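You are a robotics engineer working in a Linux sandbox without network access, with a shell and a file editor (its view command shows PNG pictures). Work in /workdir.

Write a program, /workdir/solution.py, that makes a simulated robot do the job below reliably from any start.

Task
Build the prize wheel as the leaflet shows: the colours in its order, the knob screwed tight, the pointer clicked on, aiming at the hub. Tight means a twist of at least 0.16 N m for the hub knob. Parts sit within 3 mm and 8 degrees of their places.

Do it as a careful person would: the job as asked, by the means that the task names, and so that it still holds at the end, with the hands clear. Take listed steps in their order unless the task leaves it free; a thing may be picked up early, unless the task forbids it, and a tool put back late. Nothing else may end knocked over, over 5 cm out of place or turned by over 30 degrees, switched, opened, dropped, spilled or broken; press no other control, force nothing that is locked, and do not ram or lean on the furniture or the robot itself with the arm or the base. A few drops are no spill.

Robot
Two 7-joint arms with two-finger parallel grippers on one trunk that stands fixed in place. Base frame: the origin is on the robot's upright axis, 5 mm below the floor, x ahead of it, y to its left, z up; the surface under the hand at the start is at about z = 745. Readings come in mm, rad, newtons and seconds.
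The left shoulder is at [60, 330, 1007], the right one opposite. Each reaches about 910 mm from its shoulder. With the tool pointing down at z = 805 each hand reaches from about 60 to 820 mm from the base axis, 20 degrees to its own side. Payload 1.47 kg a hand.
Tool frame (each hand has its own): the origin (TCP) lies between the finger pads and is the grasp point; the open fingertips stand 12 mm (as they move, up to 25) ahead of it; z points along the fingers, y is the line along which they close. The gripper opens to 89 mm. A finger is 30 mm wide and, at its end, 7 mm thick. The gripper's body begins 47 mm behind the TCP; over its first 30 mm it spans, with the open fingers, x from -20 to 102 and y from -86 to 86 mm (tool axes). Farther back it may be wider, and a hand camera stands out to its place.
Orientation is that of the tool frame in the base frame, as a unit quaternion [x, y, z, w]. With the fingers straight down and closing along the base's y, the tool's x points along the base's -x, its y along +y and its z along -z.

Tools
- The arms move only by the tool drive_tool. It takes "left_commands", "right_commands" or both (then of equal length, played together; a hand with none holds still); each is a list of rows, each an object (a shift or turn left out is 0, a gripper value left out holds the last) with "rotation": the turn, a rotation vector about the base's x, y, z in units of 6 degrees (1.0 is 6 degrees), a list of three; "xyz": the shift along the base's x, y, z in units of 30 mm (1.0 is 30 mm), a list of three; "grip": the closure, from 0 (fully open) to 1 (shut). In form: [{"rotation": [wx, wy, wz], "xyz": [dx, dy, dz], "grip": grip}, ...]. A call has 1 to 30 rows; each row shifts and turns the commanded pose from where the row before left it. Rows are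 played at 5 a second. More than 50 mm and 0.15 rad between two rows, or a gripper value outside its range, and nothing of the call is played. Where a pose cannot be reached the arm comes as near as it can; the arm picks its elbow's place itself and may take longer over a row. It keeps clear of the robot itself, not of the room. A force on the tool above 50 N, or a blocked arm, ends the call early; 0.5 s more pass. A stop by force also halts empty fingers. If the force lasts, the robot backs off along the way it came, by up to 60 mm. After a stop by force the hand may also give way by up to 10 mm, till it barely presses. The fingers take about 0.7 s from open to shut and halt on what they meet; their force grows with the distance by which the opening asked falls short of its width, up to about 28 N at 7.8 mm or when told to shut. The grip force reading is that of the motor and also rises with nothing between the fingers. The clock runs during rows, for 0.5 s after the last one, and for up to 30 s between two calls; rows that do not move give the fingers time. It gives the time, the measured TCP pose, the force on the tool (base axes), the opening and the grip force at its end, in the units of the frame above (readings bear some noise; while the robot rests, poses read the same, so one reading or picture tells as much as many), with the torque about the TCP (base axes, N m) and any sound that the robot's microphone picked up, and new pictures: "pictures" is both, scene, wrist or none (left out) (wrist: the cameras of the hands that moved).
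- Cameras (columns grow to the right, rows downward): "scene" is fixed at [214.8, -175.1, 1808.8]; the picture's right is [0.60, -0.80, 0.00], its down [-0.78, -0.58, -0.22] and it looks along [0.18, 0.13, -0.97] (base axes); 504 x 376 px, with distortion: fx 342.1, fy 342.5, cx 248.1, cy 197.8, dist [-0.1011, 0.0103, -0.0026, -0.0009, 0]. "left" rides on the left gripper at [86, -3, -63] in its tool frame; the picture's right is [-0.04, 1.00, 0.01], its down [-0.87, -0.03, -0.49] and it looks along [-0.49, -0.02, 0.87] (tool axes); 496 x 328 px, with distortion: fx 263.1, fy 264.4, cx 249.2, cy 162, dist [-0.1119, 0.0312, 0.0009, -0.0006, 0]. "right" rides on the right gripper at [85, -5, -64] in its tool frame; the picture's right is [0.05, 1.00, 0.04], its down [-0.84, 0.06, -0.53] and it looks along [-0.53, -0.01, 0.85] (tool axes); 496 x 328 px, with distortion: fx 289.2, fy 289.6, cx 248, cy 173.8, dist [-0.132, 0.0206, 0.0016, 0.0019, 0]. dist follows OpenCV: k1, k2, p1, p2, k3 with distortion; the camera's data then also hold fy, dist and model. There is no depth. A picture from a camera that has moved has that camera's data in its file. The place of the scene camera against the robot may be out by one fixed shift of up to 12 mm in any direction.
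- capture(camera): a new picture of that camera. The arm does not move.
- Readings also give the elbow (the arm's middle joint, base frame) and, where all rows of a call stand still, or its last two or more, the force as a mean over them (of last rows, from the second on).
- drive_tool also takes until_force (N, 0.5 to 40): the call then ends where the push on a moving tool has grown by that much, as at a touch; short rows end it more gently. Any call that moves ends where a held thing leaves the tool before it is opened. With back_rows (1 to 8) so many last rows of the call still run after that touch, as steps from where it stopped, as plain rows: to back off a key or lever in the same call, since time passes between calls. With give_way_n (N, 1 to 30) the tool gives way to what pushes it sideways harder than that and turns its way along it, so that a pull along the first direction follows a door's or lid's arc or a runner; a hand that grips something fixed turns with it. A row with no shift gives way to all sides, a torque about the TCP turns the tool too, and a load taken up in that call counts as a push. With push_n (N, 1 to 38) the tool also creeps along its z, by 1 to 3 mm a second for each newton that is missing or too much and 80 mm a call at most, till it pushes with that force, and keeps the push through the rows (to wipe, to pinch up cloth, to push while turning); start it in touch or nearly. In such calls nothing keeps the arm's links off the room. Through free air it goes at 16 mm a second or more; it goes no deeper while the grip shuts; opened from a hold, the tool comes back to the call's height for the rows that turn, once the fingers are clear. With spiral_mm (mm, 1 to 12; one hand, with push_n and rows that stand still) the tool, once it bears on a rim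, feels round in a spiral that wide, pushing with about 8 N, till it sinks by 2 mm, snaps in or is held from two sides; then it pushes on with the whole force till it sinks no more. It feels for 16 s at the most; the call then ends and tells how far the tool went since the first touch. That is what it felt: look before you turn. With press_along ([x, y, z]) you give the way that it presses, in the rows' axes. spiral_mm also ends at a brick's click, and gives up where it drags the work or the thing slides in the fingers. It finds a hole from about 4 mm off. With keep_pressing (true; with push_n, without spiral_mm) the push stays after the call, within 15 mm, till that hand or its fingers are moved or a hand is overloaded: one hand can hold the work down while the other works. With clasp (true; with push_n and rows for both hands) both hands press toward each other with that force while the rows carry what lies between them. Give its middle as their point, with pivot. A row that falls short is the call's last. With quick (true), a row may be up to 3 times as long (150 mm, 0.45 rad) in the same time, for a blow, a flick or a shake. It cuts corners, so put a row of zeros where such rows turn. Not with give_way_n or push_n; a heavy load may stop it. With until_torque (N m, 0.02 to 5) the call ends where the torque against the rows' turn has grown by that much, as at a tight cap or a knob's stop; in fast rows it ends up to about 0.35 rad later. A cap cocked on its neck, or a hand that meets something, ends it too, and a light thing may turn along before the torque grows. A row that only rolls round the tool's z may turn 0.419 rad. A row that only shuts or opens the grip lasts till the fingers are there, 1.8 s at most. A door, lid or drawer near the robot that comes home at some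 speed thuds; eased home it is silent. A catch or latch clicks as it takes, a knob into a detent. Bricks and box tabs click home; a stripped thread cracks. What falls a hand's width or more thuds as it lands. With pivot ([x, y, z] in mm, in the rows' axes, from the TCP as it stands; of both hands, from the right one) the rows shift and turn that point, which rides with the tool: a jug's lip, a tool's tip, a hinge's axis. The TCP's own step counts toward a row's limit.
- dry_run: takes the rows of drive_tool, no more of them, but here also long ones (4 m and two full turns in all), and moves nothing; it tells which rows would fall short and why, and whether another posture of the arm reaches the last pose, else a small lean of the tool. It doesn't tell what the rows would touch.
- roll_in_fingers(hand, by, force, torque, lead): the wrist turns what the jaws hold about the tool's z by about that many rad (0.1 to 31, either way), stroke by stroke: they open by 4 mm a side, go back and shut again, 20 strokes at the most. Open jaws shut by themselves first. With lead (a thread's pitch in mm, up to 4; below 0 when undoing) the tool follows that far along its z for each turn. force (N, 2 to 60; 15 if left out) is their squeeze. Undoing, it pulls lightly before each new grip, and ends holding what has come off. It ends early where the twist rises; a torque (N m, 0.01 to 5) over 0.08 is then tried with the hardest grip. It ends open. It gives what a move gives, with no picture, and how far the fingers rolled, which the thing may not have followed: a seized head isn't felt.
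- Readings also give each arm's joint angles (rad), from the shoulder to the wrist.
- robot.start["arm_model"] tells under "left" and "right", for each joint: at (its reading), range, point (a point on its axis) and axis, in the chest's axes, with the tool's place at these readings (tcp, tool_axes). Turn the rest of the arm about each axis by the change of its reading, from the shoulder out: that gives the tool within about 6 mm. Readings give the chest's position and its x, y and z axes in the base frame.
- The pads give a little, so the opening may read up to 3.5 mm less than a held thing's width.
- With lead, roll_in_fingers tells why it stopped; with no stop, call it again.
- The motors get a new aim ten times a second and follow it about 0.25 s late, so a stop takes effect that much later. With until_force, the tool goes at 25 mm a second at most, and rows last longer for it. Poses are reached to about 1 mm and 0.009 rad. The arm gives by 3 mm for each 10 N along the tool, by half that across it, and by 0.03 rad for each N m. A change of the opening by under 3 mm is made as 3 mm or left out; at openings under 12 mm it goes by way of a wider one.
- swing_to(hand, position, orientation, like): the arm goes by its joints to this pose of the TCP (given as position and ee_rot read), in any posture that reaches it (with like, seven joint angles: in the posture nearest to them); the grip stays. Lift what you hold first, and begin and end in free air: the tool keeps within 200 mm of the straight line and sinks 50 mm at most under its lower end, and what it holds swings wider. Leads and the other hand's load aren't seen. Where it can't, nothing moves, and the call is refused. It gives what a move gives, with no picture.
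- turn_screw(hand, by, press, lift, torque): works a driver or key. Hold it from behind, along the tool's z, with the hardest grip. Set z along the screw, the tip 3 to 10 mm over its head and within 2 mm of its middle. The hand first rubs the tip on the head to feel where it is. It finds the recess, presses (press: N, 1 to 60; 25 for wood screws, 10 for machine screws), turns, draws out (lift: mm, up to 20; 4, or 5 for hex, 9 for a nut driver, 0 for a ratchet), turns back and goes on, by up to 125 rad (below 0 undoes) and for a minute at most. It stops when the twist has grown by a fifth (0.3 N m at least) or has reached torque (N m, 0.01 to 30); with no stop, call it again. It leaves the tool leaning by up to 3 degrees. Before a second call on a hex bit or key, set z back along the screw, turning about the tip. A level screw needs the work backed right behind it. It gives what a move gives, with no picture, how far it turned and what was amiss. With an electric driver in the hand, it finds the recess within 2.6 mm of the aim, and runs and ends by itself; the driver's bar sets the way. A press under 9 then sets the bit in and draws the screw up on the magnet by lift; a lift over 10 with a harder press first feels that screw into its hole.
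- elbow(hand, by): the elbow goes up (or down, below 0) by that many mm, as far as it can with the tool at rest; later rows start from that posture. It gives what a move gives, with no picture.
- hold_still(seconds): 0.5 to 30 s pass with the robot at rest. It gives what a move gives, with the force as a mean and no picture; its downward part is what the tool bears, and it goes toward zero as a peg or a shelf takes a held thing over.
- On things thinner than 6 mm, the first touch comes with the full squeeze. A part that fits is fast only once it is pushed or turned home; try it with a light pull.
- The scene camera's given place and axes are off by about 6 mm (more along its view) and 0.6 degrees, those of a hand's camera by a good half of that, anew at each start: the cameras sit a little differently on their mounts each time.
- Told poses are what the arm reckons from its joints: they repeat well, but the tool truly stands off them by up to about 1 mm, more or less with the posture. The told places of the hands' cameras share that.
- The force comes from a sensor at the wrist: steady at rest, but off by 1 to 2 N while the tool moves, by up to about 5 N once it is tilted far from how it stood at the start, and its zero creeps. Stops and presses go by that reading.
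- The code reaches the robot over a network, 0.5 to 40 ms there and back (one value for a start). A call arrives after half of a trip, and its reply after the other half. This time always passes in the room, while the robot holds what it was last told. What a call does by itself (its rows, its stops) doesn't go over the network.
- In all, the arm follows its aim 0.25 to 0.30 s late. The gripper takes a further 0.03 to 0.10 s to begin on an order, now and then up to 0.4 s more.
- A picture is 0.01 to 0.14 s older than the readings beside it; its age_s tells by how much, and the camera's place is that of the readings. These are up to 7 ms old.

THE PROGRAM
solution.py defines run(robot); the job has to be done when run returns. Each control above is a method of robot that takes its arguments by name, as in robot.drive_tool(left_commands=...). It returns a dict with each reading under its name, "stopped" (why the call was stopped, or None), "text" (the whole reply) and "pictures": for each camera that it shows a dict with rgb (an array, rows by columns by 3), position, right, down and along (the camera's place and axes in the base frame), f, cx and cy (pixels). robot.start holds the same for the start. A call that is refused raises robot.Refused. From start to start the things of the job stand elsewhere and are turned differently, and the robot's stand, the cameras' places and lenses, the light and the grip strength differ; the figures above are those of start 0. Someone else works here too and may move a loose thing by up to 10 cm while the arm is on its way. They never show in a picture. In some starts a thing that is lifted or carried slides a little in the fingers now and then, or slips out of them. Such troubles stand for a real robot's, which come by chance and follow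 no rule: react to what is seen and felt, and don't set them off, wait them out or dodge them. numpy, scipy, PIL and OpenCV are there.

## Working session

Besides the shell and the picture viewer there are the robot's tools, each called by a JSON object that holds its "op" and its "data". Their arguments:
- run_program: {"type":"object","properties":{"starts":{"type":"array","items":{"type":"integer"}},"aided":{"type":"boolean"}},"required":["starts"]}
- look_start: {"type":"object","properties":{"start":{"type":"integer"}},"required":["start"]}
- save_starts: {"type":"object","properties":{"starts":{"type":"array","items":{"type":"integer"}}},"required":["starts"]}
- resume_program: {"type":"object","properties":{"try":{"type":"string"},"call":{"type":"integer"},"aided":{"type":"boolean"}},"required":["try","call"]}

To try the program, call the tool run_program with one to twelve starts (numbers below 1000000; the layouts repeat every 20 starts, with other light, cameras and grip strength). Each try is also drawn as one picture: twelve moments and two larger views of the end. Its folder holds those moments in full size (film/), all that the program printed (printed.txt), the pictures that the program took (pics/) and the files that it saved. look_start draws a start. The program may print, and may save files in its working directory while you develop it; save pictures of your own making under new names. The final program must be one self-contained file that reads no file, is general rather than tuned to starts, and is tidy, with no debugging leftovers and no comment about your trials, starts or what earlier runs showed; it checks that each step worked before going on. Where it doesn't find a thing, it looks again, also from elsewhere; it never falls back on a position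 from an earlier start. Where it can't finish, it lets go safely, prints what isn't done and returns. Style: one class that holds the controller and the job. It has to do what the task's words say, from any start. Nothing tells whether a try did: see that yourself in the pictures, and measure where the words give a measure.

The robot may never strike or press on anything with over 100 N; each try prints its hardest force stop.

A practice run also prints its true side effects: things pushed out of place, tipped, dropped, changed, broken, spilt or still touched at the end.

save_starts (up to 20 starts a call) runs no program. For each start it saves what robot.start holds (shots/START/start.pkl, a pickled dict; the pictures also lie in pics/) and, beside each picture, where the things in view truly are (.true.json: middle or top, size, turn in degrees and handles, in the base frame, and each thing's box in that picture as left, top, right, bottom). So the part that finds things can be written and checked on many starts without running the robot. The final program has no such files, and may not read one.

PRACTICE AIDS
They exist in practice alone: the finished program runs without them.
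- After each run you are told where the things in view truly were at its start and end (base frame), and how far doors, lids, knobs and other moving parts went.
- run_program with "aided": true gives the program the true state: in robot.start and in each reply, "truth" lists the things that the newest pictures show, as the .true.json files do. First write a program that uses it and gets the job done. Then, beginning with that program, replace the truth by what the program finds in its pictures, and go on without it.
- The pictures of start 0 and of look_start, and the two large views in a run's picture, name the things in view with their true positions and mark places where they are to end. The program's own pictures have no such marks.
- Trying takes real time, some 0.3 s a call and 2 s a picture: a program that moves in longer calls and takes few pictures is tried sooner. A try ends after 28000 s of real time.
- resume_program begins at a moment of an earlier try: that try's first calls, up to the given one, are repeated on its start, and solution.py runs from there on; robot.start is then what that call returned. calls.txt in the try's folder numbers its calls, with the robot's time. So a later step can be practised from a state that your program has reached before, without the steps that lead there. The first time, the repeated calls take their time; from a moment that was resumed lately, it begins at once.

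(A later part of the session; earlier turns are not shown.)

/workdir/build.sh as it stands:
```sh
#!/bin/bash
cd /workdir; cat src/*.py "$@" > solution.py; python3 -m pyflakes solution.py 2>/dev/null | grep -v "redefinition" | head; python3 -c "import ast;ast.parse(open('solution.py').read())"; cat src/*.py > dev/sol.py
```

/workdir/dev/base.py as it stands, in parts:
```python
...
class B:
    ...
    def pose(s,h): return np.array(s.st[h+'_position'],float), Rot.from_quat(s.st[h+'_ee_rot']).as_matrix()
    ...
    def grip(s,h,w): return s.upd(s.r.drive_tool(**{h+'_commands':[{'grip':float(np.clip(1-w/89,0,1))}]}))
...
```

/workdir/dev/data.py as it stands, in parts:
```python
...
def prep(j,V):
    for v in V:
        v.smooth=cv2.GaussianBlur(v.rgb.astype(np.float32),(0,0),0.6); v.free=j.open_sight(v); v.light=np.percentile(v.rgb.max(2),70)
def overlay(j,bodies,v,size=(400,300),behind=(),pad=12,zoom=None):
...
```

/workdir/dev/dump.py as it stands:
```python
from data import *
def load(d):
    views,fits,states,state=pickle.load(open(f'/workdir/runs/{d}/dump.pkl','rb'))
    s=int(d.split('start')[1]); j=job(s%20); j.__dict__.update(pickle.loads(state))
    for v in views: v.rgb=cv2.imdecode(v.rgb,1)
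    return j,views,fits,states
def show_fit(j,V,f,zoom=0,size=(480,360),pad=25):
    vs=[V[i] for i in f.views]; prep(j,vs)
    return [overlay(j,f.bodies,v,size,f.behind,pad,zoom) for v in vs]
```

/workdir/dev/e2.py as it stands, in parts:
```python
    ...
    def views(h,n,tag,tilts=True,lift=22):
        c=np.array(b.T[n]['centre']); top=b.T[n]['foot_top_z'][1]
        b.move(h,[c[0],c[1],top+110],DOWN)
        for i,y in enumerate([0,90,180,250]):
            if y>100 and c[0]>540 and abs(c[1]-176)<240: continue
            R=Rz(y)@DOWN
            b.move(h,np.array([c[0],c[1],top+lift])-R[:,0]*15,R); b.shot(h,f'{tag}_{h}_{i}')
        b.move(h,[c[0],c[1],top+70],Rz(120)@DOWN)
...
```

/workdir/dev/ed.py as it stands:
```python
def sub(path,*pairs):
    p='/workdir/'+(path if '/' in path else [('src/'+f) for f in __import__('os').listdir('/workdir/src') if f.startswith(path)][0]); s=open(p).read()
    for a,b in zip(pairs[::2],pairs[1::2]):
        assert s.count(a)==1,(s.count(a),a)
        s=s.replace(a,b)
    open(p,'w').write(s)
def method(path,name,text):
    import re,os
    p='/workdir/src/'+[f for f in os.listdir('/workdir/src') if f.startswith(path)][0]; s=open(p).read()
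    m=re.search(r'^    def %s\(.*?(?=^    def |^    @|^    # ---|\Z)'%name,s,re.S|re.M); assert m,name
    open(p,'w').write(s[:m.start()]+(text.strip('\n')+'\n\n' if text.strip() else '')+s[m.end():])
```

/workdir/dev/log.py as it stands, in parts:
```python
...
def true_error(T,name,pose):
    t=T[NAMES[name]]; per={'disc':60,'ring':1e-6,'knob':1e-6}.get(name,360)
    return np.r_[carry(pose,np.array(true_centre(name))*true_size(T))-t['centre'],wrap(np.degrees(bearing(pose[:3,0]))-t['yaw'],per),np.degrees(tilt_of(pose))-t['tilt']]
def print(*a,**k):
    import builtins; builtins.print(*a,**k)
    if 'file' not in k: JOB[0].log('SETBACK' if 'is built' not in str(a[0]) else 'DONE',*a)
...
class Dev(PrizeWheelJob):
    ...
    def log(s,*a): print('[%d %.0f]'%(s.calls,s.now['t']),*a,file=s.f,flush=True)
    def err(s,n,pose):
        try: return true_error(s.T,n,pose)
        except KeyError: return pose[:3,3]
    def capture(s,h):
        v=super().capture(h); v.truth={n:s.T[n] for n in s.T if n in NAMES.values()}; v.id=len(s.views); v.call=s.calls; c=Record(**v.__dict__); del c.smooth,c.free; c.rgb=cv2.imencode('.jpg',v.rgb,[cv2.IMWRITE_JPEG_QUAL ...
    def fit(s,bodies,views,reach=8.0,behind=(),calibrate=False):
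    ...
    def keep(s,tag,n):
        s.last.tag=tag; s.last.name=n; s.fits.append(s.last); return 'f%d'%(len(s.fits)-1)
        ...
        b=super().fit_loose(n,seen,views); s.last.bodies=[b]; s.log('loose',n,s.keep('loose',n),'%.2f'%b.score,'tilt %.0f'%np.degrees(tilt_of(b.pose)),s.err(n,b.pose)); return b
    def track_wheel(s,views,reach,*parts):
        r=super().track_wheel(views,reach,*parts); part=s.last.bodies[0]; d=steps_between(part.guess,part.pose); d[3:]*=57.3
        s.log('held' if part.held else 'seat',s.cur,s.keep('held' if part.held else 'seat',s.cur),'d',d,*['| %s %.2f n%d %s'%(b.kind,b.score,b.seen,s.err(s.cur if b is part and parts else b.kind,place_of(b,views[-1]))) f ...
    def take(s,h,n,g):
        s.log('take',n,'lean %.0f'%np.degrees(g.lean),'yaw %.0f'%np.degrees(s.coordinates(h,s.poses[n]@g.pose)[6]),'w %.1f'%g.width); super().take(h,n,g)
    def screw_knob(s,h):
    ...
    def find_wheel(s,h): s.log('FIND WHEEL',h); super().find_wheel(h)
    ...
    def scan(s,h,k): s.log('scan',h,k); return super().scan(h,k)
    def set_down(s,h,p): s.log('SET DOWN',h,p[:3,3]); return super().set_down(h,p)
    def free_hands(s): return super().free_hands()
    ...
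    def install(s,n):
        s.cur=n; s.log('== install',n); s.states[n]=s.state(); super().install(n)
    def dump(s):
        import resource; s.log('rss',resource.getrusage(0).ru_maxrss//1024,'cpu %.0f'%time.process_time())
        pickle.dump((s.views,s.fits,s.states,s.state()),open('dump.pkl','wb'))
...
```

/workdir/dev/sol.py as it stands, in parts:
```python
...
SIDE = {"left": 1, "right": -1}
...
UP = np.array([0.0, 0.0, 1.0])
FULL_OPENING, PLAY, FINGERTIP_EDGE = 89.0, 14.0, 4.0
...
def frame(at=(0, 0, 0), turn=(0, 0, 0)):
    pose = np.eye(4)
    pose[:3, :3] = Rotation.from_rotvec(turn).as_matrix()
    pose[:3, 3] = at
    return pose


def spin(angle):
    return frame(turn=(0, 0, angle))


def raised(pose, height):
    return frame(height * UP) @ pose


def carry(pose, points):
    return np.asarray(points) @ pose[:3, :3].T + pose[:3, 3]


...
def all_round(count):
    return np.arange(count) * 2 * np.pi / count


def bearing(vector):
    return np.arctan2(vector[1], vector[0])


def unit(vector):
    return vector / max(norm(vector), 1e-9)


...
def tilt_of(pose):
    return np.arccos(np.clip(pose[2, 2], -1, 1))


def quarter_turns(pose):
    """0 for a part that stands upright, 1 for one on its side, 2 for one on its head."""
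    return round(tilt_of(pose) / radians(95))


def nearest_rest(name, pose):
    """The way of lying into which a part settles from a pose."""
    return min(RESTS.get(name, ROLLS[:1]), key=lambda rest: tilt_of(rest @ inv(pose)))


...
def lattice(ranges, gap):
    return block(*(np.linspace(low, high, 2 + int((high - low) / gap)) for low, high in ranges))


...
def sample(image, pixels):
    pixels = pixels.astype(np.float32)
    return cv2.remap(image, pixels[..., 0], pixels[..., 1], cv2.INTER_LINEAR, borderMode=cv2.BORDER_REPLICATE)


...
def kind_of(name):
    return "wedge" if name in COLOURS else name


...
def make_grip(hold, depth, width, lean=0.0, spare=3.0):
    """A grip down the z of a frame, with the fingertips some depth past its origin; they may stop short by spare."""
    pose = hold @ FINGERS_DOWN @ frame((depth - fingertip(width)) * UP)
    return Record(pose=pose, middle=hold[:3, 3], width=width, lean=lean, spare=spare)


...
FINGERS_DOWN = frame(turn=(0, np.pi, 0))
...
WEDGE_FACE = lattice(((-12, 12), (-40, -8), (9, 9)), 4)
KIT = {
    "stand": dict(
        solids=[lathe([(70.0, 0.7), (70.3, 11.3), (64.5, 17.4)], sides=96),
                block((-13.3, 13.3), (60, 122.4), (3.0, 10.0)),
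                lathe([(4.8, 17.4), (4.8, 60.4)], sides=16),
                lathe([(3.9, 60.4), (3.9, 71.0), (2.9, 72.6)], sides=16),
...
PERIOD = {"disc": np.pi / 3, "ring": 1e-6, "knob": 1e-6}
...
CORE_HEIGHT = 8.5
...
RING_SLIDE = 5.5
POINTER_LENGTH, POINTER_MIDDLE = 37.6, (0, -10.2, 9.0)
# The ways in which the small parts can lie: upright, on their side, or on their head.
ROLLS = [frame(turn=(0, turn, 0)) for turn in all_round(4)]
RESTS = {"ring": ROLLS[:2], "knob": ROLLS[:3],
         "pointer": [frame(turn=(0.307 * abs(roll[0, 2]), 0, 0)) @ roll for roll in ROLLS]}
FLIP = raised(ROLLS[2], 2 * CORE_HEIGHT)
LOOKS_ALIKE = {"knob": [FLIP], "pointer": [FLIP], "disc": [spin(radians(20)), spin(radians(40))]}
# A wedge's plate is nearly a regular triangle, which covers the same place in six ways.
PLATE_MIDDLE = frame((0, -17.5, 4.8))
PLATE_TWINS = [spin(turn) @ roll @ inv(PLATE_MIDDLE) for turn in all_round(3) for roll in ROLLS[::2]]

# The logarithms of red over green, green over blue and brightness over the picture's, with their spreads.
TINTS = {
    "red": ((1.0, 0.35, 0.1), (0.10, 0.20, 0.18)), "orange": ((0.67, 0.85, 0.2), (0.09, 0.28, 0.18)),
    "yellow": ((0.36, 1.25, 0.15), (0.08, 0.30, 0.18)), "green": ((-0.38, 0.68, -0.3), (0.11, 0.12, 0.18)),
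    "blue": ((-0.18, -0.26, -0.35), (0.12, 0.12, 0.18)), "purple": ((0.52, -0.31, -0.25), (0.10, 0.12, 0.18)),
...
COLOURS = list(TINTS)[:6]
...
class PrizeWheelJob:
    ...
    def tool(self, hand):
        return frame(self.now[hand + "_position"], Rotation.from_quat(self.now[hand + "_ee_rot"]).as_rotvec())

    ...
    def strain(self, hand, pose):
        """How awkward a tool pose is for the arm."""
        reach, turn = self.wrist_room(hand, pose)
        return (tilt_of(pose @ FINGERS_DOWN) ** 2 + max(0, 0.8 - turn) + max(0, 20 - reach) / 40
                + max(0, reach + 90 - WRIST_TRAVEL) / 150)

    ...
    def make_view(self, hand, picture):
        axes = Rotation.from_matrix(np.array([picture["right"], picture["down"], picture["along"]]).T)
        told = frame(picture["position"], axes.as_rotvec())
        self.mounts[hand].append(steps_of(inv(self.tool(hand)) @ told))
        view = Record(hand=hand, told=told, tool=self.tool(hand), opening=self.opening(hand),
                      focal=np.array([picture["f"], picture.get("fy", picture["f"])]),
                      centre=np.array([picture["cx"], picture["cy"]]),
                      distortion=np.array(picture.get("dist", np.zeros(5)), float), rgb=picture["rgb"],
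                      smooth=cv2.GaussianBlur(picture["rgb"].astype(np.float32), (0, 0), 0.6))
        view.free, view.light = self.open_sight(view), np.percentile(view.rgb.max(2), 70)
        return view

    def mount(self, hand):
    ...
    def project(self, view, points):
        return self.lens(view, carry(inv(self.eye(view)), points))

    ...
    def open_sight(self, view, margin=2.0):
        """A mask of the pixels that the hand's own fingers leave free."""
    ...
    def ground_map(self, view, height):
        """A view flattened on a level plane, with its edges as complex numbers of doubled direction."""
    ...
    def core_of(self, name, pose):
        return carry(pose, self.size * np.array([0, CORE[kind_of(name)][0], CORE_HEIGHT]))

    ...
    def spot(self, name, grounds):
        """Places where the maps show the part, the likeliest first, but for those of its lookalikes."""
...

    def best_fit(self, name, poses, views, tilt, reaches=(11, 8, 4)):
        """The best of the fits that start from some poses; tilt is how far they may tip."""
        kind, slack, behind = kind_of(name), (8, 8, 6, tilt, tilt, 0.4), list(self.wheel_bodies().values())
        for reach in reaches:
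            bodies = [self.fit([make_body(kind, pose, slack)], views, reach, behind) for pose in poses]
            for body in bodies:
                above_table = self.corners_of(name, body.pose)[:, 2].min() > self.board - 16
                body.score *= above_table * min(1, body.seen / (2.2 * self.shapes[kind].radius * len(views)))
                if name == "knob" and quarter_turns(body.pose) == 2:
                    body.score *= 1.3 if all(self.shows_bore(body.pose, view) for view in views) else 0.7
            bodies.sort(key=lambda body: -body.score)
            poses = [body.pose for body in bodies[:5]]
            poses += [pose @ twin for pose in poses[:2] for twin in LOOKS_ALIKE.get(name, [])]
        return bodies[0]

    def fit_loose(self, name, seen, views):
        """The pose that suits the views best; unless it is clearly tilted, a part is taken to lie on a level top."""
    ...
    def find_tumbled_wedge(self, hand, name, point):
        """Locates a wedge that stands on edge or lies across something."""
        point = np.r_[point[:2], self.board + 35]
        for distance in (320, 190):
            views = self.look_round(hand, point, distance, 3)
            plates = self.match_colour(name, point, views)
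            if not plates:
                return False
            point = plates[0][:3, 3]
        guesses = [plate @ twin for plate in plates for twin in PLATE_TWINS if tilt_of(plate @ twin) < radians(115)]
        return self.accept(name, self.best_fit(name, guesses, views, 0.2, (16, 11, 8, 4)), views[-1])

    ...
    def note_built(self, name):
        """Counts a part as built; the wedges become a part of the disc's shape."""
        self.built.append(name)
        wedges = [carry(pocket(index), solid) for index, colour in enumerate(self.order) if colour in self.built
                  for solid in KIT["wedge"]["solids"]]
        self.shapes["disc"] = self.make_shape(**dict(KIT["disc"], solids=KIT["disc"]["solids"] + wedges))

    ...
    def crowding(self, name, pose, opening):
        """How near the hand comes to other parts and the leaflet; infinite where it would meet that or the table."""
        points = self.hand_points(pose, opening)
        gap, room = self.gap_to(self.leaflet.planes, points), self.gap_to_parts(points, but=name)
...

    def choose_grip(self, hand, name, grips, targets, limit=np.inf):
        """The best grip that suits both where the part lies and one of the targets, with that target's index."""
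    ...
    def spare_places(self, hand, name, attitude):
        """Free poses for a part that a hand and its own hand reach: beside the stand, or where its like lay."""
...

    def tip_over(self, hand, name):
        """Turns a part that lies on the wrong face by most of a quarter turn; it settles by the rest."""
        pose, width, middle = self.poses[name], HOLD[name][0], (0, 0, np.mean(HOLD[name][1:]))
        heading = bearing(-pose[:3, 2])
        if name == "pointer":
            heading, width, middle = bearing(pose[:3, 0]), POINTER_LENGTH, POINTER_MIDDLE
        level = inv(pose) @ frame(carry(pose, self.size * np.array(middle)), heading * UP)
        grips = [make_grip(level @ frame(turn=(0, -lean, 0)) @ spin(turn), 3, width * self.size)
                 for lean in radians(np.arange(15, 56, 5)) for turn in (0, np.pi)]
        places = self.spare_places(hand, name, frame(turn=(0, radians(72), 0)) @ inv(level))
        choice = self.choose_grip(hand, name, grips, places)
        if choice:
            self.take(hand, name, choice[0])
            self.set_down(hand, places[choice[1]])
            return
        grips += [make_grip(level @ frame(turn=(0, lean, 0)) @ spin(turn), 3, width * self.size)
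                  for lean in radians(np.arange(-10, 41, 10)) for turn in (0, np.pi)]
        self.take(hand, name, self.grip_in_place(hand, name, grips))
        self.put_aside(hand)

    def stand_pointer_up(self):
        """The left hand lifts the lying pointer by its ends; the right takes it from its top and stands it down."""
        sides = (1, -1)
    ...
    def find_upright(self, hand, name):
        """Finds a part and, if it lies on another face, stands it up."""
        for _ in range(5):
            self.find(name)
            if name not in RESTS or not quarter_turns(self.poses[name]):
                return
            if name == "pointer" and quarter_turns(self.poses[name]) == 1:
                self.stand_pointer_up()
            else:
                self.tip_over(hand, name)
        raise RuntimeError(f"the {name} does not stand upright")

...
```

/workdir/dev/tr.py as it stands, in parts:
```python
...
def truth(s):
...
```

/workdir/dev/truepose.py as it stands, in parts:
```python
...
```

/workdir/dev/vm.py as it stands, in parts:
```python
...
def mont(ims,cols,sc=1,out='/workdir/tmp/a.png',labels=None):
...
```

```bash
cd /workdir && ./py - <<'EOF'
from dump import *
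j,V,F,S=load('036_start93')
ims=[]
for k in (17,27,30,35):
    f=F[k]; vs=[V[i] for i in f.views][:2]; prep(j,vs)
    for v in vs:
        c=j.project(v,j.core_of('blue',f.bodies[0].pose)).astype(int)
        x0,y0=np.clip(c-(100,75),0,(296,178))
        ims.append(cv2.resize(v.rgb[y0:y0+150,x0:x0+200],None,fx=2,fy=2,interpolation=cv2.INTER_CUBIC))
mont(ims,4)
EOF
```

```text
(no output)
```

View /workdir/tmp/a.png

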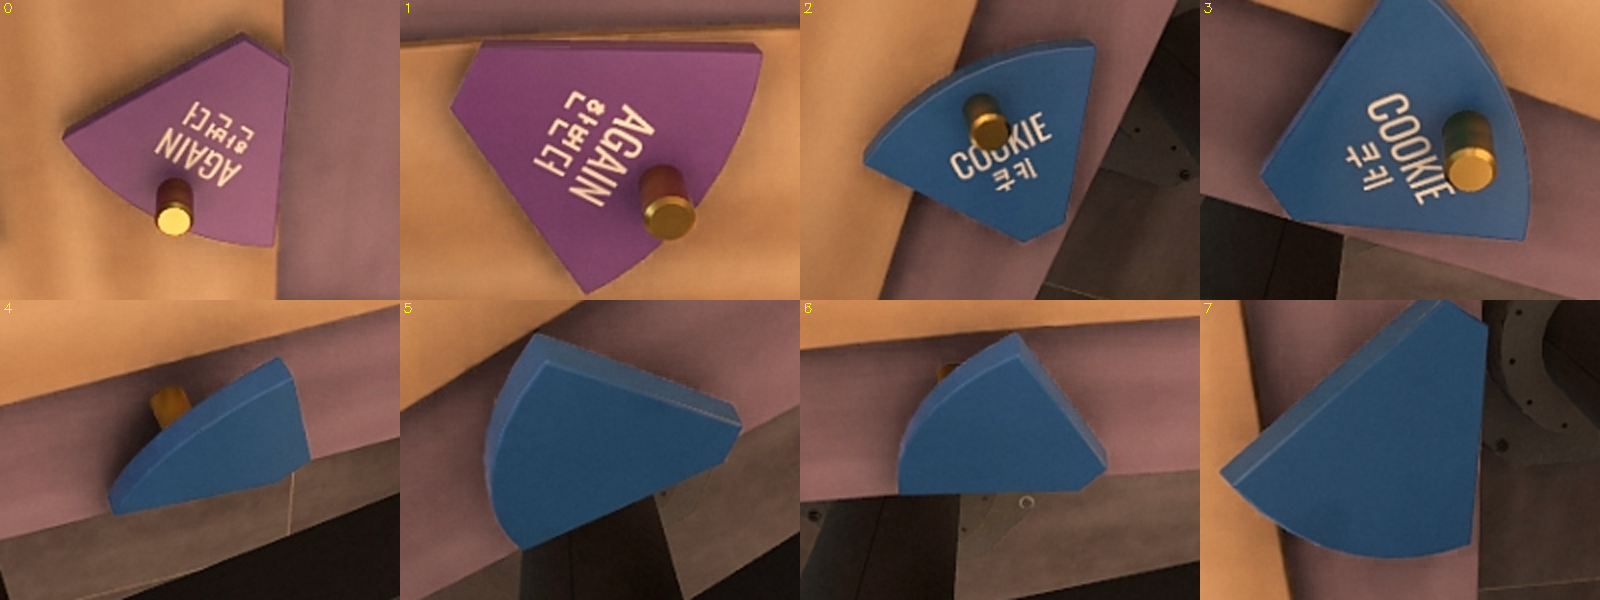

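```bash
cd /workdir && cat > tmp/pr.py <<'EOF'
from dump import *
P=lattice(((-12, 12), (-34, -12), (9, 9)), 1.5)
def measure(j,pose,v):
    px=j.project(v,carry(pose,j.size*P))[None]
    face=np.log(sample(v.smooth,px)[0]+8)
    a=np.ptp(np.percentile(face,(10,92),axis=0),axis=0).max()
    soft=np.log(sample(cv2.GaussianBlur(v.smooth,(0,0),3),px)[0]+8)
    b=np.percentile(norm(face-soft,axis=1),80)
    c=np.percentile(norm(sample(v.smooth-cv2.GaussianBlur(v.smooth,(0,0),3),px)[0],axis=1),80)
    px=j.project(v,carry(pose,j.size*WEDGE_FACE))[None]
    d=np.percentile(norm(sample(v.smooth-cv2.GaussianBlur(v.smooth,(0,0),3),px)[0],axis=1),80)
    return a,b,c,d
up=[];down=[]
for d in sorted(glob.glob('runs/02[267]_*')+glob.glob('runs/036_*')):
    j,V,F,S=load(d[5:])
    for f in F:
        if f.tag!='loose' or f.name not in COLOURS or f.bodies[0].score<0.58: continue
        vs=[V[i] for i in f.views]; prep(j,vs); t=vs[-1].truth[f.name+' prize wedge']['tilt']
        for v in vs: (down if t>100 else up).append((measure(j,f.bodies[0].pose,v),d[5:],f.name,t))
np.set_printoptions(precision=3,suppress=True)
print(len(up),len(down))
print(np.percentile([u[0] for u in up],[0,1,5,50,95],axis=0))
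print(np.percentile([u[0] for u in down],[0,50,90,100],axis=0))
for u in sorted(up,key=lambda u:u[0][3])[:4]+sorted(down,key=lambda u:-u[0][3])[:4]: print(np.array(u[0]),u[1:])
EOF
time ./py tmp/pr.py
```

```text
413 46
[[ 0.195  0.012  1.949  2.207]
 [ 0.33   0.175 16.49  13.094]
 [ 0.512  0.229 21.702 16.925]
 [ 0.862  0.366 39.099 33.359]
 [ 1.486  0.534 58.155 54.2  ]]
[[0.047 0.01  1.163 1.106]
 [0.134 0.019 2.066 2.139]
 [0.23  0.027 2.973 3.345]
 [0.254 0.028 5.046 5.88 ]]
[0.195 0.012 1.949 2.207] ('027_start82', 'blue', 62)
[0.208 0.012 2.084 2.43 ] ('027_start82', 'blue', 63)
[0.324 0.018 3.062 3.504] ('027_start82', 'blue', 63)
[0.29  0.019 3.051 3.802] ('027_start82', 'blue', 62)
[0.129 0.024 5.046 5.88 ] ('027_start86', 'blue', 147)
[0.16  0.018 3.541 4.537] ('027_start86', 'blue', 147)
[0.131 0.014 2.915 3.57 ] ('027_start86', 'blue', 147)
[0.15  0.015 3.18  3.428] ('027_start86', 'blue', 147)
real	0m15.032s
user	0m14.366s
sys	0m0.340s
```

```bash
cd /workdir && cp -r src tmp/src_v39 && cat dev/data.py | head -40 && ./py - <<'EOF'
from ed import *
sub('00','''POINTER_LENGTH, POINTER_MIDDLE = 37.6, (0, -10.2, 9.0)
# The ways in which the small parts can lie: upright, on their side, or on their head.
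ROLLS = [frame(turn=(0, turn, 0)) for turn in all_round(4)]
RESTS = {"ring": ROLLS[:2], "knob": ROLLS[:3],
         "pointer": [frame(turn=(0.307 * abs(roll[0, 2]), 0, 0)) @ roll for roll in ROLLS]}
FLIP = raised(ROLLS[2], 2 * CORE_HEIGHT)
LOOKS_ALIKE = {"knob": [FLIP], "pointer": [FLIP], "disc": [spin(radians(20)), spin(radians(40))]}
''','''POINTER_LENGTH, POINTER_MIDDLE = 37.6, (0, -10.2, 9.0)
# The width, middle and depth of the grip by which a part is turned over, and the angle of that turn.
TURN_OVER = {"ring": (32.7, (0, 0, 6.4), 3.0, radians(72)), "knob": (29.0, (0, 0, 9.5), 3.0, radians(72)),
             "pointer": (POINTER_LENGTH, POINTER_MIDDLE, 3.0, radians(72)),
             "wedge": (65.0, (0, -20.9, 4.8), 7.5, radians(93))}
# The ways in which the small parts can lie: upright, on their side, or on their head.
ROLLS = [frame(turn=(0, turn, 0)) for turn in all_round(4)]
RESTS = {"ring": ROLLS[:2], "knob": ROLLS[:3],
         "pointer": [frame(turn=(0.307 * abs(roll[0, 2]), 0, 0)) @ roll for roll in ROLLS]}
# A wedge lies upright, or face down on its peg and one straight edge.
WEDGE_RESTS = ROLLS[:1] + [frame(turn=radians(149.6) * np.array([0.5, 0.866 * side, 0])) for side in (1, -1)]
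FLIP = raised(ROLLS[2], 2 * CORE_HEIGHT)
LOOKS_ALIKE = {"knob": [FLIP], "pointer": [FLIP], "wedge": [raised(ROLLS[2], 9.6)],
               "disc": [spin(radians(20)), spin(radians(40))]}
''',
'''    return min(RESTS.get(name, ROLLS[:1]), key=lambda rest: tilt_of(rest @ inv(pose)))
''','''    rests = WEDGE_RESTS if name in COLOURS else RESTS.get(name, ROLLS[:1])
    return min(rests, key=lambda rest: tilt_of(rest @ inv(pose)))
''')
EOF
./build.sh; ./py - <<'EOF'
from data import *
for r in WEDGE_RESTS[1:]+[inv(r) for r in WEDGE_RESTS[1:]]:
    print([np.round(carry(r,p)[2],1) for p in ((39.7,1.5,9.1),(7.9,-53.5,9.1),(-39.7,1.5,9.1),(-7.9,-53.5,9.1))], carry(r,KIT['wedge']['solids'][1])[:,2].min().round(1))
EOF
```

```text
import sys,glob,pickle,os
sys.path.insert(0,'/workdir/dev')
from sol import *
from vm import mont
np.set_printoptions(precision=2,suppress=True,linewidth=170)
cv2.setNumThreads(1)
exec(open('/workdir/dev/truepose.py').read())
def runs(sel=None):
    for d in sorted(glob.glob('/workdir/runs/01[01]_*')+['/workdir/runs/009_start22'],key=lambda d:int(d.split('start')[1])):
        s=int(d.split('start')[1])
        if sel is None or s in sel: yield s,pickle.load(open(d+'/views.pkl','rb'))
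def job(s):
    r=Record(start=pickle.load(open(f'/workdir/shots/{s%60}/start.pkl','rb')))
    j=PrizeWheelJob(r)
    for h in SIDE: j.make_view(h,r.start['pictures'][h])
    return j
def prep(j,V):
    for v in V:
        v.smooth=cv2.GaussianBlur(v.rgb.astype(np.float32),(0,0),0.6); v.free=j.open_sight(v); v.light=np.percentile(v.rgb.max(2),70)
def overlay(j,bodies,v,size=(400,300),behind=(),pad=12,zoom=None):
    uv=np.concatenate([j.project(v,carry(place_of(b,v),j.size*j.shapes[b.kind].at[j.visible_edges(b,v,[*bodies,*behind])])) for b in bodies])
    u0=uv if zoom is None else j.project(v,carry(place_of(bodies[zoom],v),j.size*j.shapes[bodies[zoom].kind].corners))
    if len(u0)<3: u0=np.array([[0,0],[496,328.]])
    lo=u0.min(0)-pad; hi=u0.max(0)+pad; z=min(size/(hi-lo))
    im=cv2.warpAffine(v.rgb,np.array([[z,0,-z*lo[0]],[0,z,-z*lo[1]]]),size,flags=cv2.INTER_CUBIC)
    im=(255*(im/255)**.75).astype(np.uint8)
    for p in (uv-lo)*z: cv2.circle(im,tuple(np.round(p).astype(int)),1,(0,255,255),-1)
    return im[::-1,::-1]
def set_leaflet(j,T):
    F=true_leaflet(T); j.leaflet=Record(pose=F,planes=[ConvexHull(carry(F,EASEL)).equations])
[np.float64(-24.9), np.float64(-24.8), np.float64(9.9), np.float64(-17.9)] -25.6
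[np.float64(9.9), np.float64(-17.9), np.float64(-24.9), np.float64(-24.8)] -25.6
[np.float64(9.2), np.float64(9.2), np.float64(-25.6), np.float64(2.2)] -25.6
[np.float64(-25.6), np.float64(2.2), np.float64(9.2), np.float64(9.2)] -25.6
```

```bash
cd /workdir && ./py - <<'EOF'
from ed import *
sub('20','''        view.free, view.light = self.open_sight(view), np.percentile(view.rgb.max(2), 70)
''','''        view.free, view.light = self.open_sight(view), np.percentile(view.rgb.max(2), 70)
        view.detail = norm(np.log((view.smooth + 8) / (cv2.GaussianBlur(view.smooth, (0, 0), 3) + 8)), axis=2)
''')
sub('50','''    def best_fit(self,''','''    def print_agrees(self, pose, view):
        """Whether a wedge shows print if its top faces the camera, and none if its underside does."""
        facing = unit((view.told - pose)[:3, 3]) @ pose[:3, 2]
        detail = sample(view.detail, self.project(view, [carry(pose, self.size * WEDGE_FACE)]))
        return abs(facing) < 0.5 or (facing > 0) == (np.percentile(detail, 75) > 0.07)

    def best_fit(self,''',
'''            bodies.sort(key=lambda body: -body.score)
''','''                if kind == "wedge":
                    body.score *= 0.6 + 0.4 * np.mean([self.print_agrees(body.pose, view) for view in views])
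            bodies.sort(key=lambda body: -body.score)
''','LOOKS_ALIKE.get(name, [])','LOOKS_ALIKE.get(kind, [])',
''' for twin in PLATE_TWINS if tilt_of(plate @ twin) < radians(115)]''',''' for twin in PLATE_TWINS]''',
'"""Locates a wedge that stands on edge or lies across something."""','"""Locates a wedge that stands on edge, or lies face down or across something."""')
method('60','tip_over','''    def tip_over(self, hand, name):
        """Turns a part that lies on the wrong face until it settles on the next, or first fetches it to make room."""
        pose, (width, middle, depth, roll) = self.poses[name], TURN_OVER[kind_of(name)]
        falling = -pose[:3, 2] if name in PERIOD else pose[:3, 0] * np.copysign(1, -pose[2, 0])
        level = inv(pose) @ frame(carry(pose, self.size * np.array(middle)), bearing(falling) * UP)
        grips = [make_grip(level @ frame(turn=(0, -lean, 0)) @ spin(turn), depth, width * self.size)
                 for lean in radians(np.arange(55, -41, -5)) for turn in (0, np.pi)]

        def awkwardness(place):
            tools = [place @ grip.pose for grip in grips[:2]]
            return min(self.strain(hand, tool) + self.crowding(name, tool, grips[0].width + PLAY) for tool in tools)

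        turned = self.spare_places(hand, name, frame(turn=(0, roll, 0)) @ inv(level))
        handy = sorted(self.spare_places(hand, name, nearest_rest(name, pose)), key=awkwardness)[:8]
        for places, limit in ((turned, 7), (handy, np.inf)):
            choice = self.choose_grip(hand, name, grips, places, limit)
            if choice:
                self.take(hand, name, choice[0])
                self.set_down(hand, places[choice[1]])
                return
        raise RuntimeError(f"the {name} lies out of reach")
''')
sub('60','''            if name not in RESTS or not quarter_turns(self.poses[name]):
                return
''','''            if name == "disc" or tilt_of(self.poses[name]) < radians(100 if name in COLOURS else 47.5):
                return
''')
EOF
sed -i 's/v.light=np.percentile(v.rgb.max(2),70)$/v.light=np.percentile(v.rgb.max(2),70); v.detail=norm(np.log((v.smooth+8)\/(cv2.GaussianBlur(v.smooth,(0,0),3)+8)),axis=2)/' dev/data.py
sed -i 's/del c.smooth,c.free;/del c.smooth,c.free,c.detail;/' dev/log.py
./build.sh; cat tmp/knob.py
```

```text
from dump import *
import glob,sys
for d in sorted(glob.glob('runs/%s/dump.pkl'%sys.argv[1])):
    j,V,F,S=load(d.split('/')[1]); n=sys.argv[2]
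    if n not in S: continue
    j.__dict__.update(pickle.loads(S[n])); j.note_built(j.built.pop()); last=None
    for k,f in enumerate(F):
        if f.tag!='loose' or f.name!=n or f.views[:2]==last: continue
        last=f.views[:2]; vs=[V[i] for i in last]; prep(j,vs); t=vs[-1].truth[NAMES[n]]
        eye=j.eye(vs[-1]); ray=eye[:3,:3]@(0,-.07,1); p=eye[:3,3]+155*ray
        ss=[s for s in j.spot(n,[j.ground_map(vs[-1],p[2])]) if norm(s.at-p)<32]
        if not ss: print(d,k,'none'); continue
        b=j.fit_loose(n,ss[0],vs)
        rat=[]
        for v in vs:
            pose=b.pose if quarter_turns(b.pose)==2 else b.pose@FLIP
            r=np.median(sample(v.smooth,j.project(v,[carry(pose,lathe([(r*j.size,0)])) for r in (2,8)])).sum(2),axis=1); rat.append(r[0]/r[1])
        print(d.split('/')[1],k,t['tilt'],'%.2f'%b.score,true_error(vs[-1].truth,n,b.pose).round(1),np.round(rat,2),(ss[0].at-t['centre']).round())
```

```bash
cd /workdir && cat > tmp/wfit.py <<'EOF'
from dump import *
import glob,sys
res=[]
for d in sorted(sum((glob.glob('runs/%s/dump.pkl'%a) for a in sys.argv[1:]),[])):
    j,V,F,S=load(d.split('/')[1])
    for n in COLOURS:
        if n not in S: continue
        j.__dict__.update(pickle.loads(S[n])); j.note_built(j.built.pop()); last=None; cnt=0
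        for k,f in enumerate(F):
            if f.tag!='loose' or f.name!=n or f.views[:2]==last: continue
            cnt+=1
            if cnt>3: break
            last=f.views[:2]; vs=[V[i] for i in last]; prep(j,vs); t=vs[-1].truth[NAMES[n]]
            eye=j.eye(vs[-1]); ray=eye[:3,:3]@(0,-.07,1); p=eye[:3,3]+155*ray
            ss=[s for s in j.spot(n,[j.ground_map(vs[-1],p[2])]) if norm(s.at-p)<32]
            if not ss: print(d,k,'none',t['tilt']); continue
            b=j.fit_loose(n,ss[0],vs); e=true_error(vs[-1].truth,n,b.pose)
            res.append(b.score)
            if t['tilt']>17 or abs(e).max()>3 or b.score<.72: print(d.split('/')[1],n,k,t['tilt'],'%.2f was %.2f'%(b.score,f.bodies[0].score),e.round(1),flush=True)
print(len(res),np.percentile(res,[5,50]))
EOF
(./py tmp/wfit.py '036_*' > tmp/o1.txt 2>&1 &  ./py tmp/wfit.py '027_start8[26]' '026_start7*' > tmp/o2.txt 2>&1; wait); cat tmp/o1.txt tmp/o2.txt
```

```text
036_start93 blue 30 149 0.47 was 0.39 [ 0.4 -0.9 -2.3  0.2  9.4]
036_start93 blue 34 149 0.89 was 0.68 [-0.6  0.2  0.7 -0.3 -0.3]
48 [0.78 0.84]
026_start77 blue 27 0 0.63 was 0.50 [ -31.8  300.9   26.1 -101.5  180. ]
027_start82 red 30 30 0.43 was 0.43 [  -9.8   -9.5  -10.7 -116.4  -25.6]
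027_start82 red 32 30 0.48 was 0.39 [ -3.2   3.   -7.    2.5 -17.3]
027_start82 blue 86 64 0.63 was 0.57 [  8.4 159.   -7.4  56.3 116. ]
runs/027_start82/dump.pkl 88 none 63
027_start82 purple 20 20 0.46 was 0.47 [  -1.5   13.   -11.2 -127.1  -20. ]
027_start86 blue 20 147 0.63 was 0.50 [  1.3  -9.2   7.1 128.2  -2.5]
runs/027_start86/dump.pkl 22 none 147
53 [0.57 0.83]
```

```bash
cd /workdir && ./py - <<'EOF'
from dump import *
ims=[]
for d,n,k in (('026_start77','blue',27),('027_start82','blue',86),('027_start86','blue',20),('036_start93','blue',30)):
    j,V,F,S=load(d); j.__dict__.update(pickle.loads(S[n])); j.note_built(j.built.pop())
    vs=[V[i] for i in F[k].views[:2]]; prep(j,vs)
    eye=j.eye(vs[-1]); ray=eye[:3,:3]@(0,-.07,1); p=eye[:3,3]+155*ray
    ss=[s for s in j.spot(n,[j.ground_map(vs[-1],p[2])]) if norm(s.at-p)<32]
    b=j.fit_loose(n,ss[0],vs); print(b.score,ss[0].score,b.pose[:3,3],j.board,np.degrees(tilt_of(b.pose)))
    ims+=[overlay(j,[b],v,(380,285),(),40,0) for v in vs]
mont(ims,4)
EOF
```

```text
0.6297692963918288 0.27103136586398857 [386.15  70.39 799.93] 747.3730999852183 179.99999540228822
0.6307192438468622 0.2775132617506695 [447.21  62.3  802.15] 757.0724515214476 179.99983701642228
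0.6299385046828592 0.3861300978298403 [ 505.97 -182.46  776.6 ] 756.6556891438648 144.47198543017123
0.47444890590989186 0.30372062801399735 [ 303.93 -184.83  762.51] 747.3583897900149 158.41229984270305
```

View /workdir/tmp/a.png

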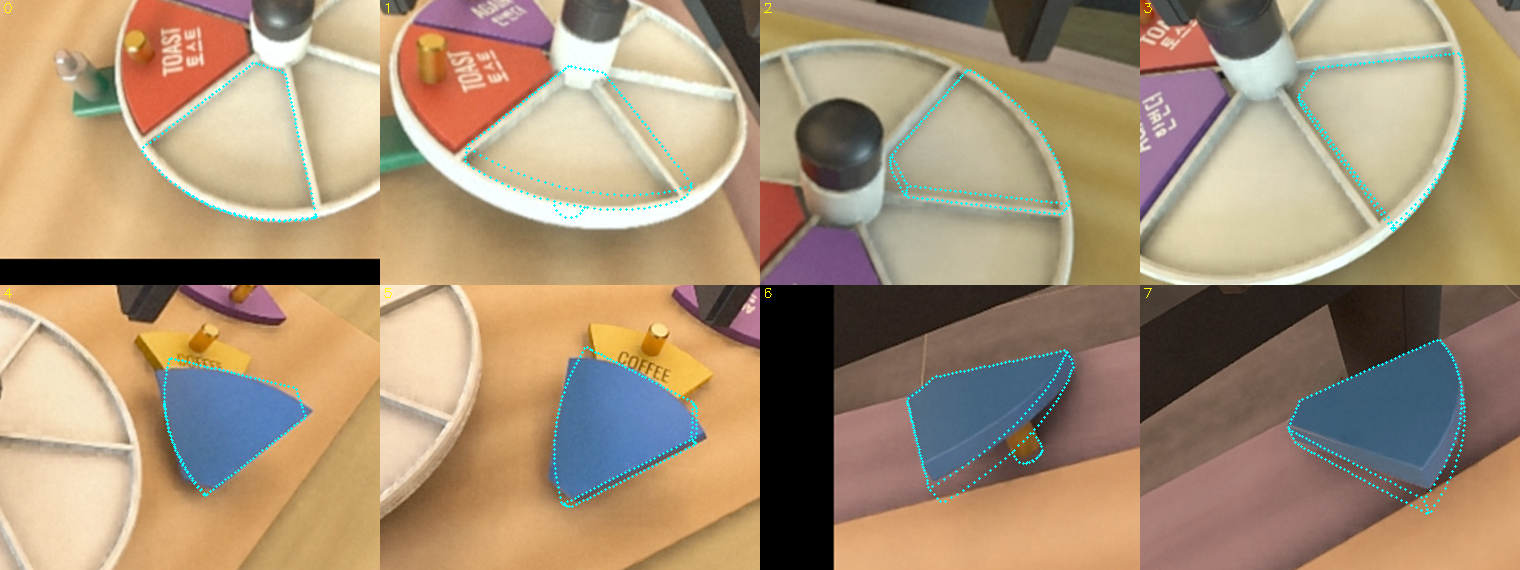

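```bash
cd /workdir && ./py - <<'EOF'
from ed import *
sub('00','''LOOKS_ALIKE = {"knob": [FLIP], "pointer": [FLIP], "wedge": [raised(ROLLS[2], 9.6)],
               "disc": [spin(radians(20)), spin(radians(40))]}
''','''LOOKS_ALIKE = {"knob": [FLIP], "pointer": [FLIP], "disc": [spin(radians(20)), spin(radians(40))]}
''')
sub('50','LOOKS_ALIKE.get(kind, [])','LOOKS_ALIKE.get(name, [])')
EOF
sed -n '220,231p' runs/036_start93/calls.txt | cut -c1-150; sed -n '176,180p' runs/027_start86/calls.txt | cut -c1-150; sed -n '653,657p' runs/027_start82/calls.txt | cut -c1-150
cat > dev/res.py <<'EOF'

def run(robot):
    """resumes right after a wedge drop"""
    import glob
    j=Dev(robot); t=robot.start['t']
    d,n=min([(abs(t-a),(d,n)) for a,d,n in ((761,'027_start81','blue'),(539,'027_start82','red'),(1283,'027_start82','blue'),(927,'027_start83','red'),(432,'027_start86','blue'),(518,'036_start93','blue'))])[1]
    T=j.T; j.__dict__.update(pickle.loads(pickle.load(open(f'/workdir/runs/{d}/dump.pkl','rb'))[2][n])); j.T.update(T)
    j.note_built(j.built.pop()); j.cur=n; j.poses.pop(n); j.held['right']=Record(name=n,width=12,pose=np.eye(4))
    j.aim={h:j.tool(h) for h in SIDE}
    acc=j.accept
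    def accept(n,b,v):
        j.last.bodies=[b]; j.log('accept?',n,j.keep('loose',n),'%.2f'%b.score,'tilt %.0f'%np.degrees(tilt_of(b.pose)),j.err(n,b.pose)); return acc(n,b,v)
    j.accept=accept
    try:
        j.free_hands(); j.find_wheel('right'); j.install(n)
    except RuntimeError as e: print(e)
    finally: j.dump()
EOF
./build.sh dev/log.py dev/res.py
```

```text
220 515.0 s drive_tool
221 516.4 s drive_tool
222 517.8 s drive_tool
223 518.8 s drive_tool
224 522.4 s drive_tool
225 523.1 s drive_tool
226 526.7 s drive_tool
227 528.0 s drive_tool
228 530.1 s drive_tool
229 530.1 s capture
230 532.4 s drive_tool
231 533.4 s drive_tool
176 430.0 s drive_tool
177 431.2 s drive_tool
178 432.1 s drive_tool
179 433.1 s drive_tool
180 436.6 s drive_tool
653 1281.3 s drive_tool
654 1282.5 s drive_tool
655 1283.4 s drive_tool
656 1284.4 s drive_tool
657 1288.0 s drive_tool
```

{"op": "resume_program", "data": {"try": "036_start93", "call": 222, "aided": true}}

```text
start 93: the program crashed; ended at 530 s after 7 calls; force stops 0; side effects: none; picture: runs/042_start93/film.png
truly, at the start (base frame, mm): wheel stand middle [526.0, 9.0, 786.0], turned -106.0 degrees; bearing ring middle [671.0, 345.0, 754.0], turned -79.0 degrees; wheel disc middle [469.0, 300.0, 764.0], turned -160.0 degrees; purple prize wedge middle [602.0, -183.0, 762.0], turned 138.0 degrees; yellow prize wedge middle [298.0, -250.0, 758.0], turned 176.0 degrees; blue prize wedge middle [318.0, -80.0, 757.0], turned -143.0 degrees; orange prize wedge middle [635.0, -321.0, 757.0], turned 1.0 degrees; green prize wedge middle [484.0, -174.0, 762.0], turned -82.0 degrees; red prize wedge middle [449.0, -272.0, 762.0], turned -85.0 degrees; hub knob middle [735.0, 277.0, 749.0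], turned 21.0 degrees; wheel pointer middle [663.0, 190.0, 757.0], turned 60.0 degrees; wheel parts board middle [511.0, 33.0, 743.0], turned -99.0 degrees
truly, at the end (base frame, mm): wheel stand middle [525.0, 9.0, 786.0], turned -106.0 degrees; bearing ring middle [498.0, 17.0, 773.0], turned -68.0 degrees; wheel disc middle [499.0, 17.0, 795.0], turned -167.0 degrees; purple prize wedge middle [550.0, 1.0, 798.0], turned -107.0 degrees; yellow prize wedge middle [511.0, -36.0, 798.0], turned -167.0 degrees; blue prize wedge middle [294.0, -201.0, 747.0], turned 134.0 degrees; orange prize wedge middle [635.0, -322.0, 757.0], turned 1.0 degrees; green prize wedge middle [484.0, -174.0, 762.0], turned -82.0 degrees; red prize wedge middle [449.0, -272.0, 762.0], turned -85.0 degrees; hub knob middle [499.0, 17.0, 824.0], turned 82.0 degrees; wheel pointer middle [663.0, 190.0, 757.0], turned 60.0 degrees; wheel parts board middle [511.0, 33.0, 743.0], turned -99.0 degrees; wheel leaflet middle [817.0, -54.0, 863.0], turned -98.0 degrees
Traceback (most recent call last):
  File "solution.py", line 1623, in run
    j.free_hands(); j.find_wheel('right'); j.install(n)
                                           ~~~~~~~~~^^^
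  File "solution.py", line 1601, in install
    s.cur=n; s.log('== install',n); s.states[n]=s.state(); super().install(n)
                                                ~~~~~~~^^
  File "solution.py", line 1599, in state
    def state(s): return pickle.dumps({k:v for k,v in s.__dict__.items() if k not in ('robot','f','views','fits','states','shapes','now','last')})
                         ~~~~~~~~~~~~^^^^^^^^^^^^^^^^^^^^^^^^^^^^^^^^^^^^^^^^^^^^^^^^^^^^^^^^^^^^^^^^^^^^^^^^^^^^^^^^^^^^^^^^^^^^^^^^^^^^^^^^^^^^^
AttributeError: Can't get local object 'run.<locals>.accept'

During handling of the above exception, another exception occurred:

Traceback (most recent call last):
  File "solution.py", line 1625, in run
    finally: j.dump()
             ~~~~~~^^
  File "solution.py", line 1604, in dump
    pickle.dump((s.views,s.fits,s.states,s.state()),open('dump.pkl','wb'))
                                         ~~~~~~~^^
  File "solution.py", line 1599, in state
    def state(s): return pickle.dumps({k:v for k,v in s.__dict__.items() if k not in ('robot','f','views','fits','states','shapes','now','last')})
                         ~~~~~~~~~~~~^^^^^^^^^^^^^^^^^^^^^^^^^^^^^^^^^^^^^^^^^^^^^^^^^^^^^^^^^^^^^^^^^^^^^^^^^^^^^^^^^^^^^^^^^^^^^^^^^^^^^^^^^^^^^
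AttributeError: Can't get local object 'run.<locals>.accept'
```

```bash
cd /workdir && python3 - <<'EOF'
s=open('dev/res.py').read()
a=s.index("    acc=j.accept"); b=s.index("    try:")
open('dev/res.py','w').write(s[:a]+s[b:])
s=open('dev/log.py').read()
s=s.replace("    def track_wheel(s","""    def accept(s,n,b,v):
        if s.last.bodies[0] is not b or not hasattr(s.last,'tag'):
            s.last.bodies=[b]; s.log('TUMBLED',n,s.keep('tumbled',n),'%.2f'%b.score,'tilt %.0f'%np.degrees(tilt_of(b.pose)),s.err(n,b.pose))
        return super().accept(n,b,v)
    def track_wheel(s""",1)
s=s.replace("'w %.1f'%g.width)","'w %.1f'%g.width,'tool tilt %.0f'%np.degrees(tilt_of(s.poses[n]@g.pose@FINGERS_DOWN)))")
s=s.replace("s.log('SET DOWN',h,p[:3,3])","s.log('SET DOWN',h,p[:3,3],'tilt %.0f'%np.degrees(tilt_of(p)))")
open('dev/log.py','w').write(s)
EOF
./build.sh dev/log.py dev/res.py
```

```text
(no output)
```

{"op": "resume_program", "data": {"try": "036_start93", "call": 222, "aided": true}}

```text
start 93: the program ran to its end; ended at 663 s after 85 calls; force stops 0; side effects: none; picture: runs/043_start93/film.png
truly, at the start (base frame, mm): wheel stand middle [526.0, 9.0, 786.0], turned -106.0 degrees; bearing ring middle [671.0, 345.0, 754.0], turned -79.0 degrees; wheel disc middle [469.0, 300.0, 764.0], turned -160.0 degrees; purple prize wedge middle [602.0, -183.0, 762.0], turned 138.0 degrees; yellow prize wedge middle [298.0, -250.0, 758.0], turned 176.0 degrees; blue prize wedge middle [318.0, -80.0, 757.0], turned -143.0 degrees; orange prize wedge middle [635.0, -321.0, 757.0], turned 1.0 degrees; green prize wedge middle [484.0, -174.0, 762.0], turned -82.0 degrees; red prize wedge middle [449.0, -272.0, 762.0], turned -85.0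 degrees; hub knob middle [735.0, 277.0, 749.0], turned 21.0 degrees; wheel pointer middle [663.0, 190.0, 757.0], turned 60.0 degrees; wheel parts board middle [511.0, 33.0, 743.0], turned -99.0 degrees
truly, at the end (base frame, mm): wheel stand middle [525.0, 9.0, 786.0], turned -106.0 degrees; wheel disc middle [499.0, 17.0, 795.0], turned -167.0 degrees; purple prize wedge middle [550.0, 1.0, 798.0], turned -107.0 degrees; yellow prize wedge middle [511.0, -36.0, 798.0], turned -167.0 degrees; blue prize wedge middle [458.0, -20.0, 798.0], turned 133.0 degrees; orange prize wedge middle [635.0, -322.0, 757.0], turned 1.0 degrees; green prize wedge middle [484.0, -174.0, 762.0], turned -82.0 degrees; red prize wedge middle [449.0, -272.0, 762.0], turned -85.0 degrees; hub knob middle [499.0, 17.0, 824.0], turned 82.0 degrees; wheel pointer middle [663.0, 190.0, 757.0], turned 60.0 degrees; wheel parts board middle [511.0, 33.0, 743.0], turned -99.0 degrees; wheel leaflet middle [817.0, -54.0, 863.0], turned -98.0 degrees
the right hand was held up (stopped in row 18 (right hand): the held thing left the tool; the commanded pose is now the measured one)
```

```bash
cd /workdir && grep -v "drive_tool right {'until_force': 8}.*\[\]$" runs/043_start93/log.txt | cut -c1-230 | head -70
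```

```text
[211 519]     drive_tool right {'until_force': 15} [346.0, -86.5, 962.7] F [-0.4, -0.3, 0.2] M 0.01 w 12.0 []
[213 523]     drive_tool left {'until_force': 15} [389.8, 440.8, 1086.9] F [-0.8, -0.3, 0.4] M 0.0 w 88.8 []
[213 527] FIND WHEEL right
[216 530] seat blue f0 d [ 0.2 -0.5  0.  -0.  -0.  -0.6] | stand 0.78 n90 [ 0.9  2.6 -0.1  0.1  0. ] | disc 0.87 n605 [ 0.1  2.   0.6 -0.4  0.3]
[216 530] seat blue f1 d [ 0.  -0.2  0.  -0.  -0.   0.1] | stand 0.78 n90 [ 0.9  2.4 -0.1  0.2  0. ] | disc 0.88 n606 [ 0.1  2.   0.6 -0.4  0.3]
[216 530] == install blue
[222 538] loose blue f2 0.24 tilt 23 [  -6.5    0.8   14.8 -179.4 -126.3]
[225 546] loose blue f3 0.22 tilt 23 [  -6.9    0.8   14.8 -178.9 -125.9]
[245 576] TUMBLED blue f4 0.89 tilt 149 [-0.3  0.3  0.5 -0.3 -0.3]
[245 576] take blue lean 0 yaw -46 w 69.2 tool tilt 55
[251 597]     drive_tool right {'until_force': 4} [295.2, -205.7, 764.4] F [-0.9, -0.2, 1.2] M -0.07 w 82.8 ['stopped in row 7 (right hand): FORCE t']
[254 603] SET DOWN right [ 445.  -109.8  784.1] tilt 62
[255 603]     drive_tool right {} [429.6, -124.3, 900.0] F [-1.2, 0.2, 0.8] M 0.07 w 0.0 ['stopped in row 18 (right hand): the held thing left the tool; the commanded pose is now the measured one']
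[255 608] SETBACK the right hand was held up (stopped in row 18 (right hand): the held thing left the tool; the commanded pose is now the measured one)
[257 608]     drive_tool right {'until_force': 15} [397.4, -95.5, 955.7] F [-0.9, -0.2, 0.2] M 0.06 w 12.0 []
[259 613]     drive_tool left {'until_force': 15} [389.9, 439.5, 1087.2] F [-0.3, -0.1, 0.7] M 0.02 w 88.8 []
[259 616] FIND WHEEL right
[262 620] seat blue f5 d [ 0.4 -0.1  0.   0.   0.   0.1] | stand 0.80 n44 [-0.8  2.1 -0.1  0.3  0. ] | disc 0.90 n558 [-1.3  1.9  0.3 -0.5  0.3]
[262 620] seat blue f6 d [-0.   0.  -0.   0.   0.   0.2] | stand 0.80 n44 [-0.5  2.3 -0.2  0.1  0. ] | disc 0.90 n558 [-1.2  1.9  0.2 -0.5  0.3]
[268 630] loose blue f7 0.82 tilt 0 [-0.1  0.5 -0.6  0.1  0. ]
[268 630] take blue lean 0 yaw -136 w 12.5 tool tilt 0
[272 636]     drive_tool right {'until_force': 4} [404.9, -151.8, 784.8] F [-0.9, 0.0, 0.9] M 0.02 w 26.8 []
[277 644] held blue f8 d [ 0.3 -0.2 -0.5 -0.  -0.2  0.1] | wedge 0.76 n183 [ 0.6  0.3  0.2  0.5 -0.7] | stand 0.00 n0 [-0.4  2.2 -0.1 -0.   0. ] | disc 0.87 n324 [-0.2  0.9  0.3 -0.4  0.3]
[285 652] held blue f9 d [-0.2 -0.2 -0.1  0.2 -0.3  0. ] | wedge 0.81 n155 [-0.5  1.3 -0.4  0.5  0.7] | stand 0.00 n0 [ 0.6  1.4 -0.1  0.3  0. ] | disc 0.87 n289 [-0.3  0.9  0.6 -0.3  0.3]
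[288 654]     drive_tool right {'until_force': 4} [442.2, -34.7, 821.2] F [-1.1, -0.1, 0.4] M 0.01 w 12.4 []
[288 656] lowered blue 0.5
[294 663] seat blue f10 d [-0.5 -0.5 -0.4  0.7 -0.1 -0.1] | wedge 0.88 n279 [ 0.4  0.4 -0.3 -0.5  0.9] | stand 0.58 n40 [0.3 1.7 0.  0.  0. ] | disc 0.83 n1068 [-0.5  0.9  0.4 -0.4  0.3]
[294 663] seat blue f11 d [-0.3 -0.5 -0.2  0.7 -0.1 -0.1] | wedge 0.88 n279 [ 0.4  0.4 -0.3 -0.4  0.9] | stand 0.58 n40 [0.3 1.7 0.  0.  0. ] | disc 0.83 n1065 [-0.5  0.9  0.3 -0.4  0.3]
[294 663] rss 267 cpu 19
```

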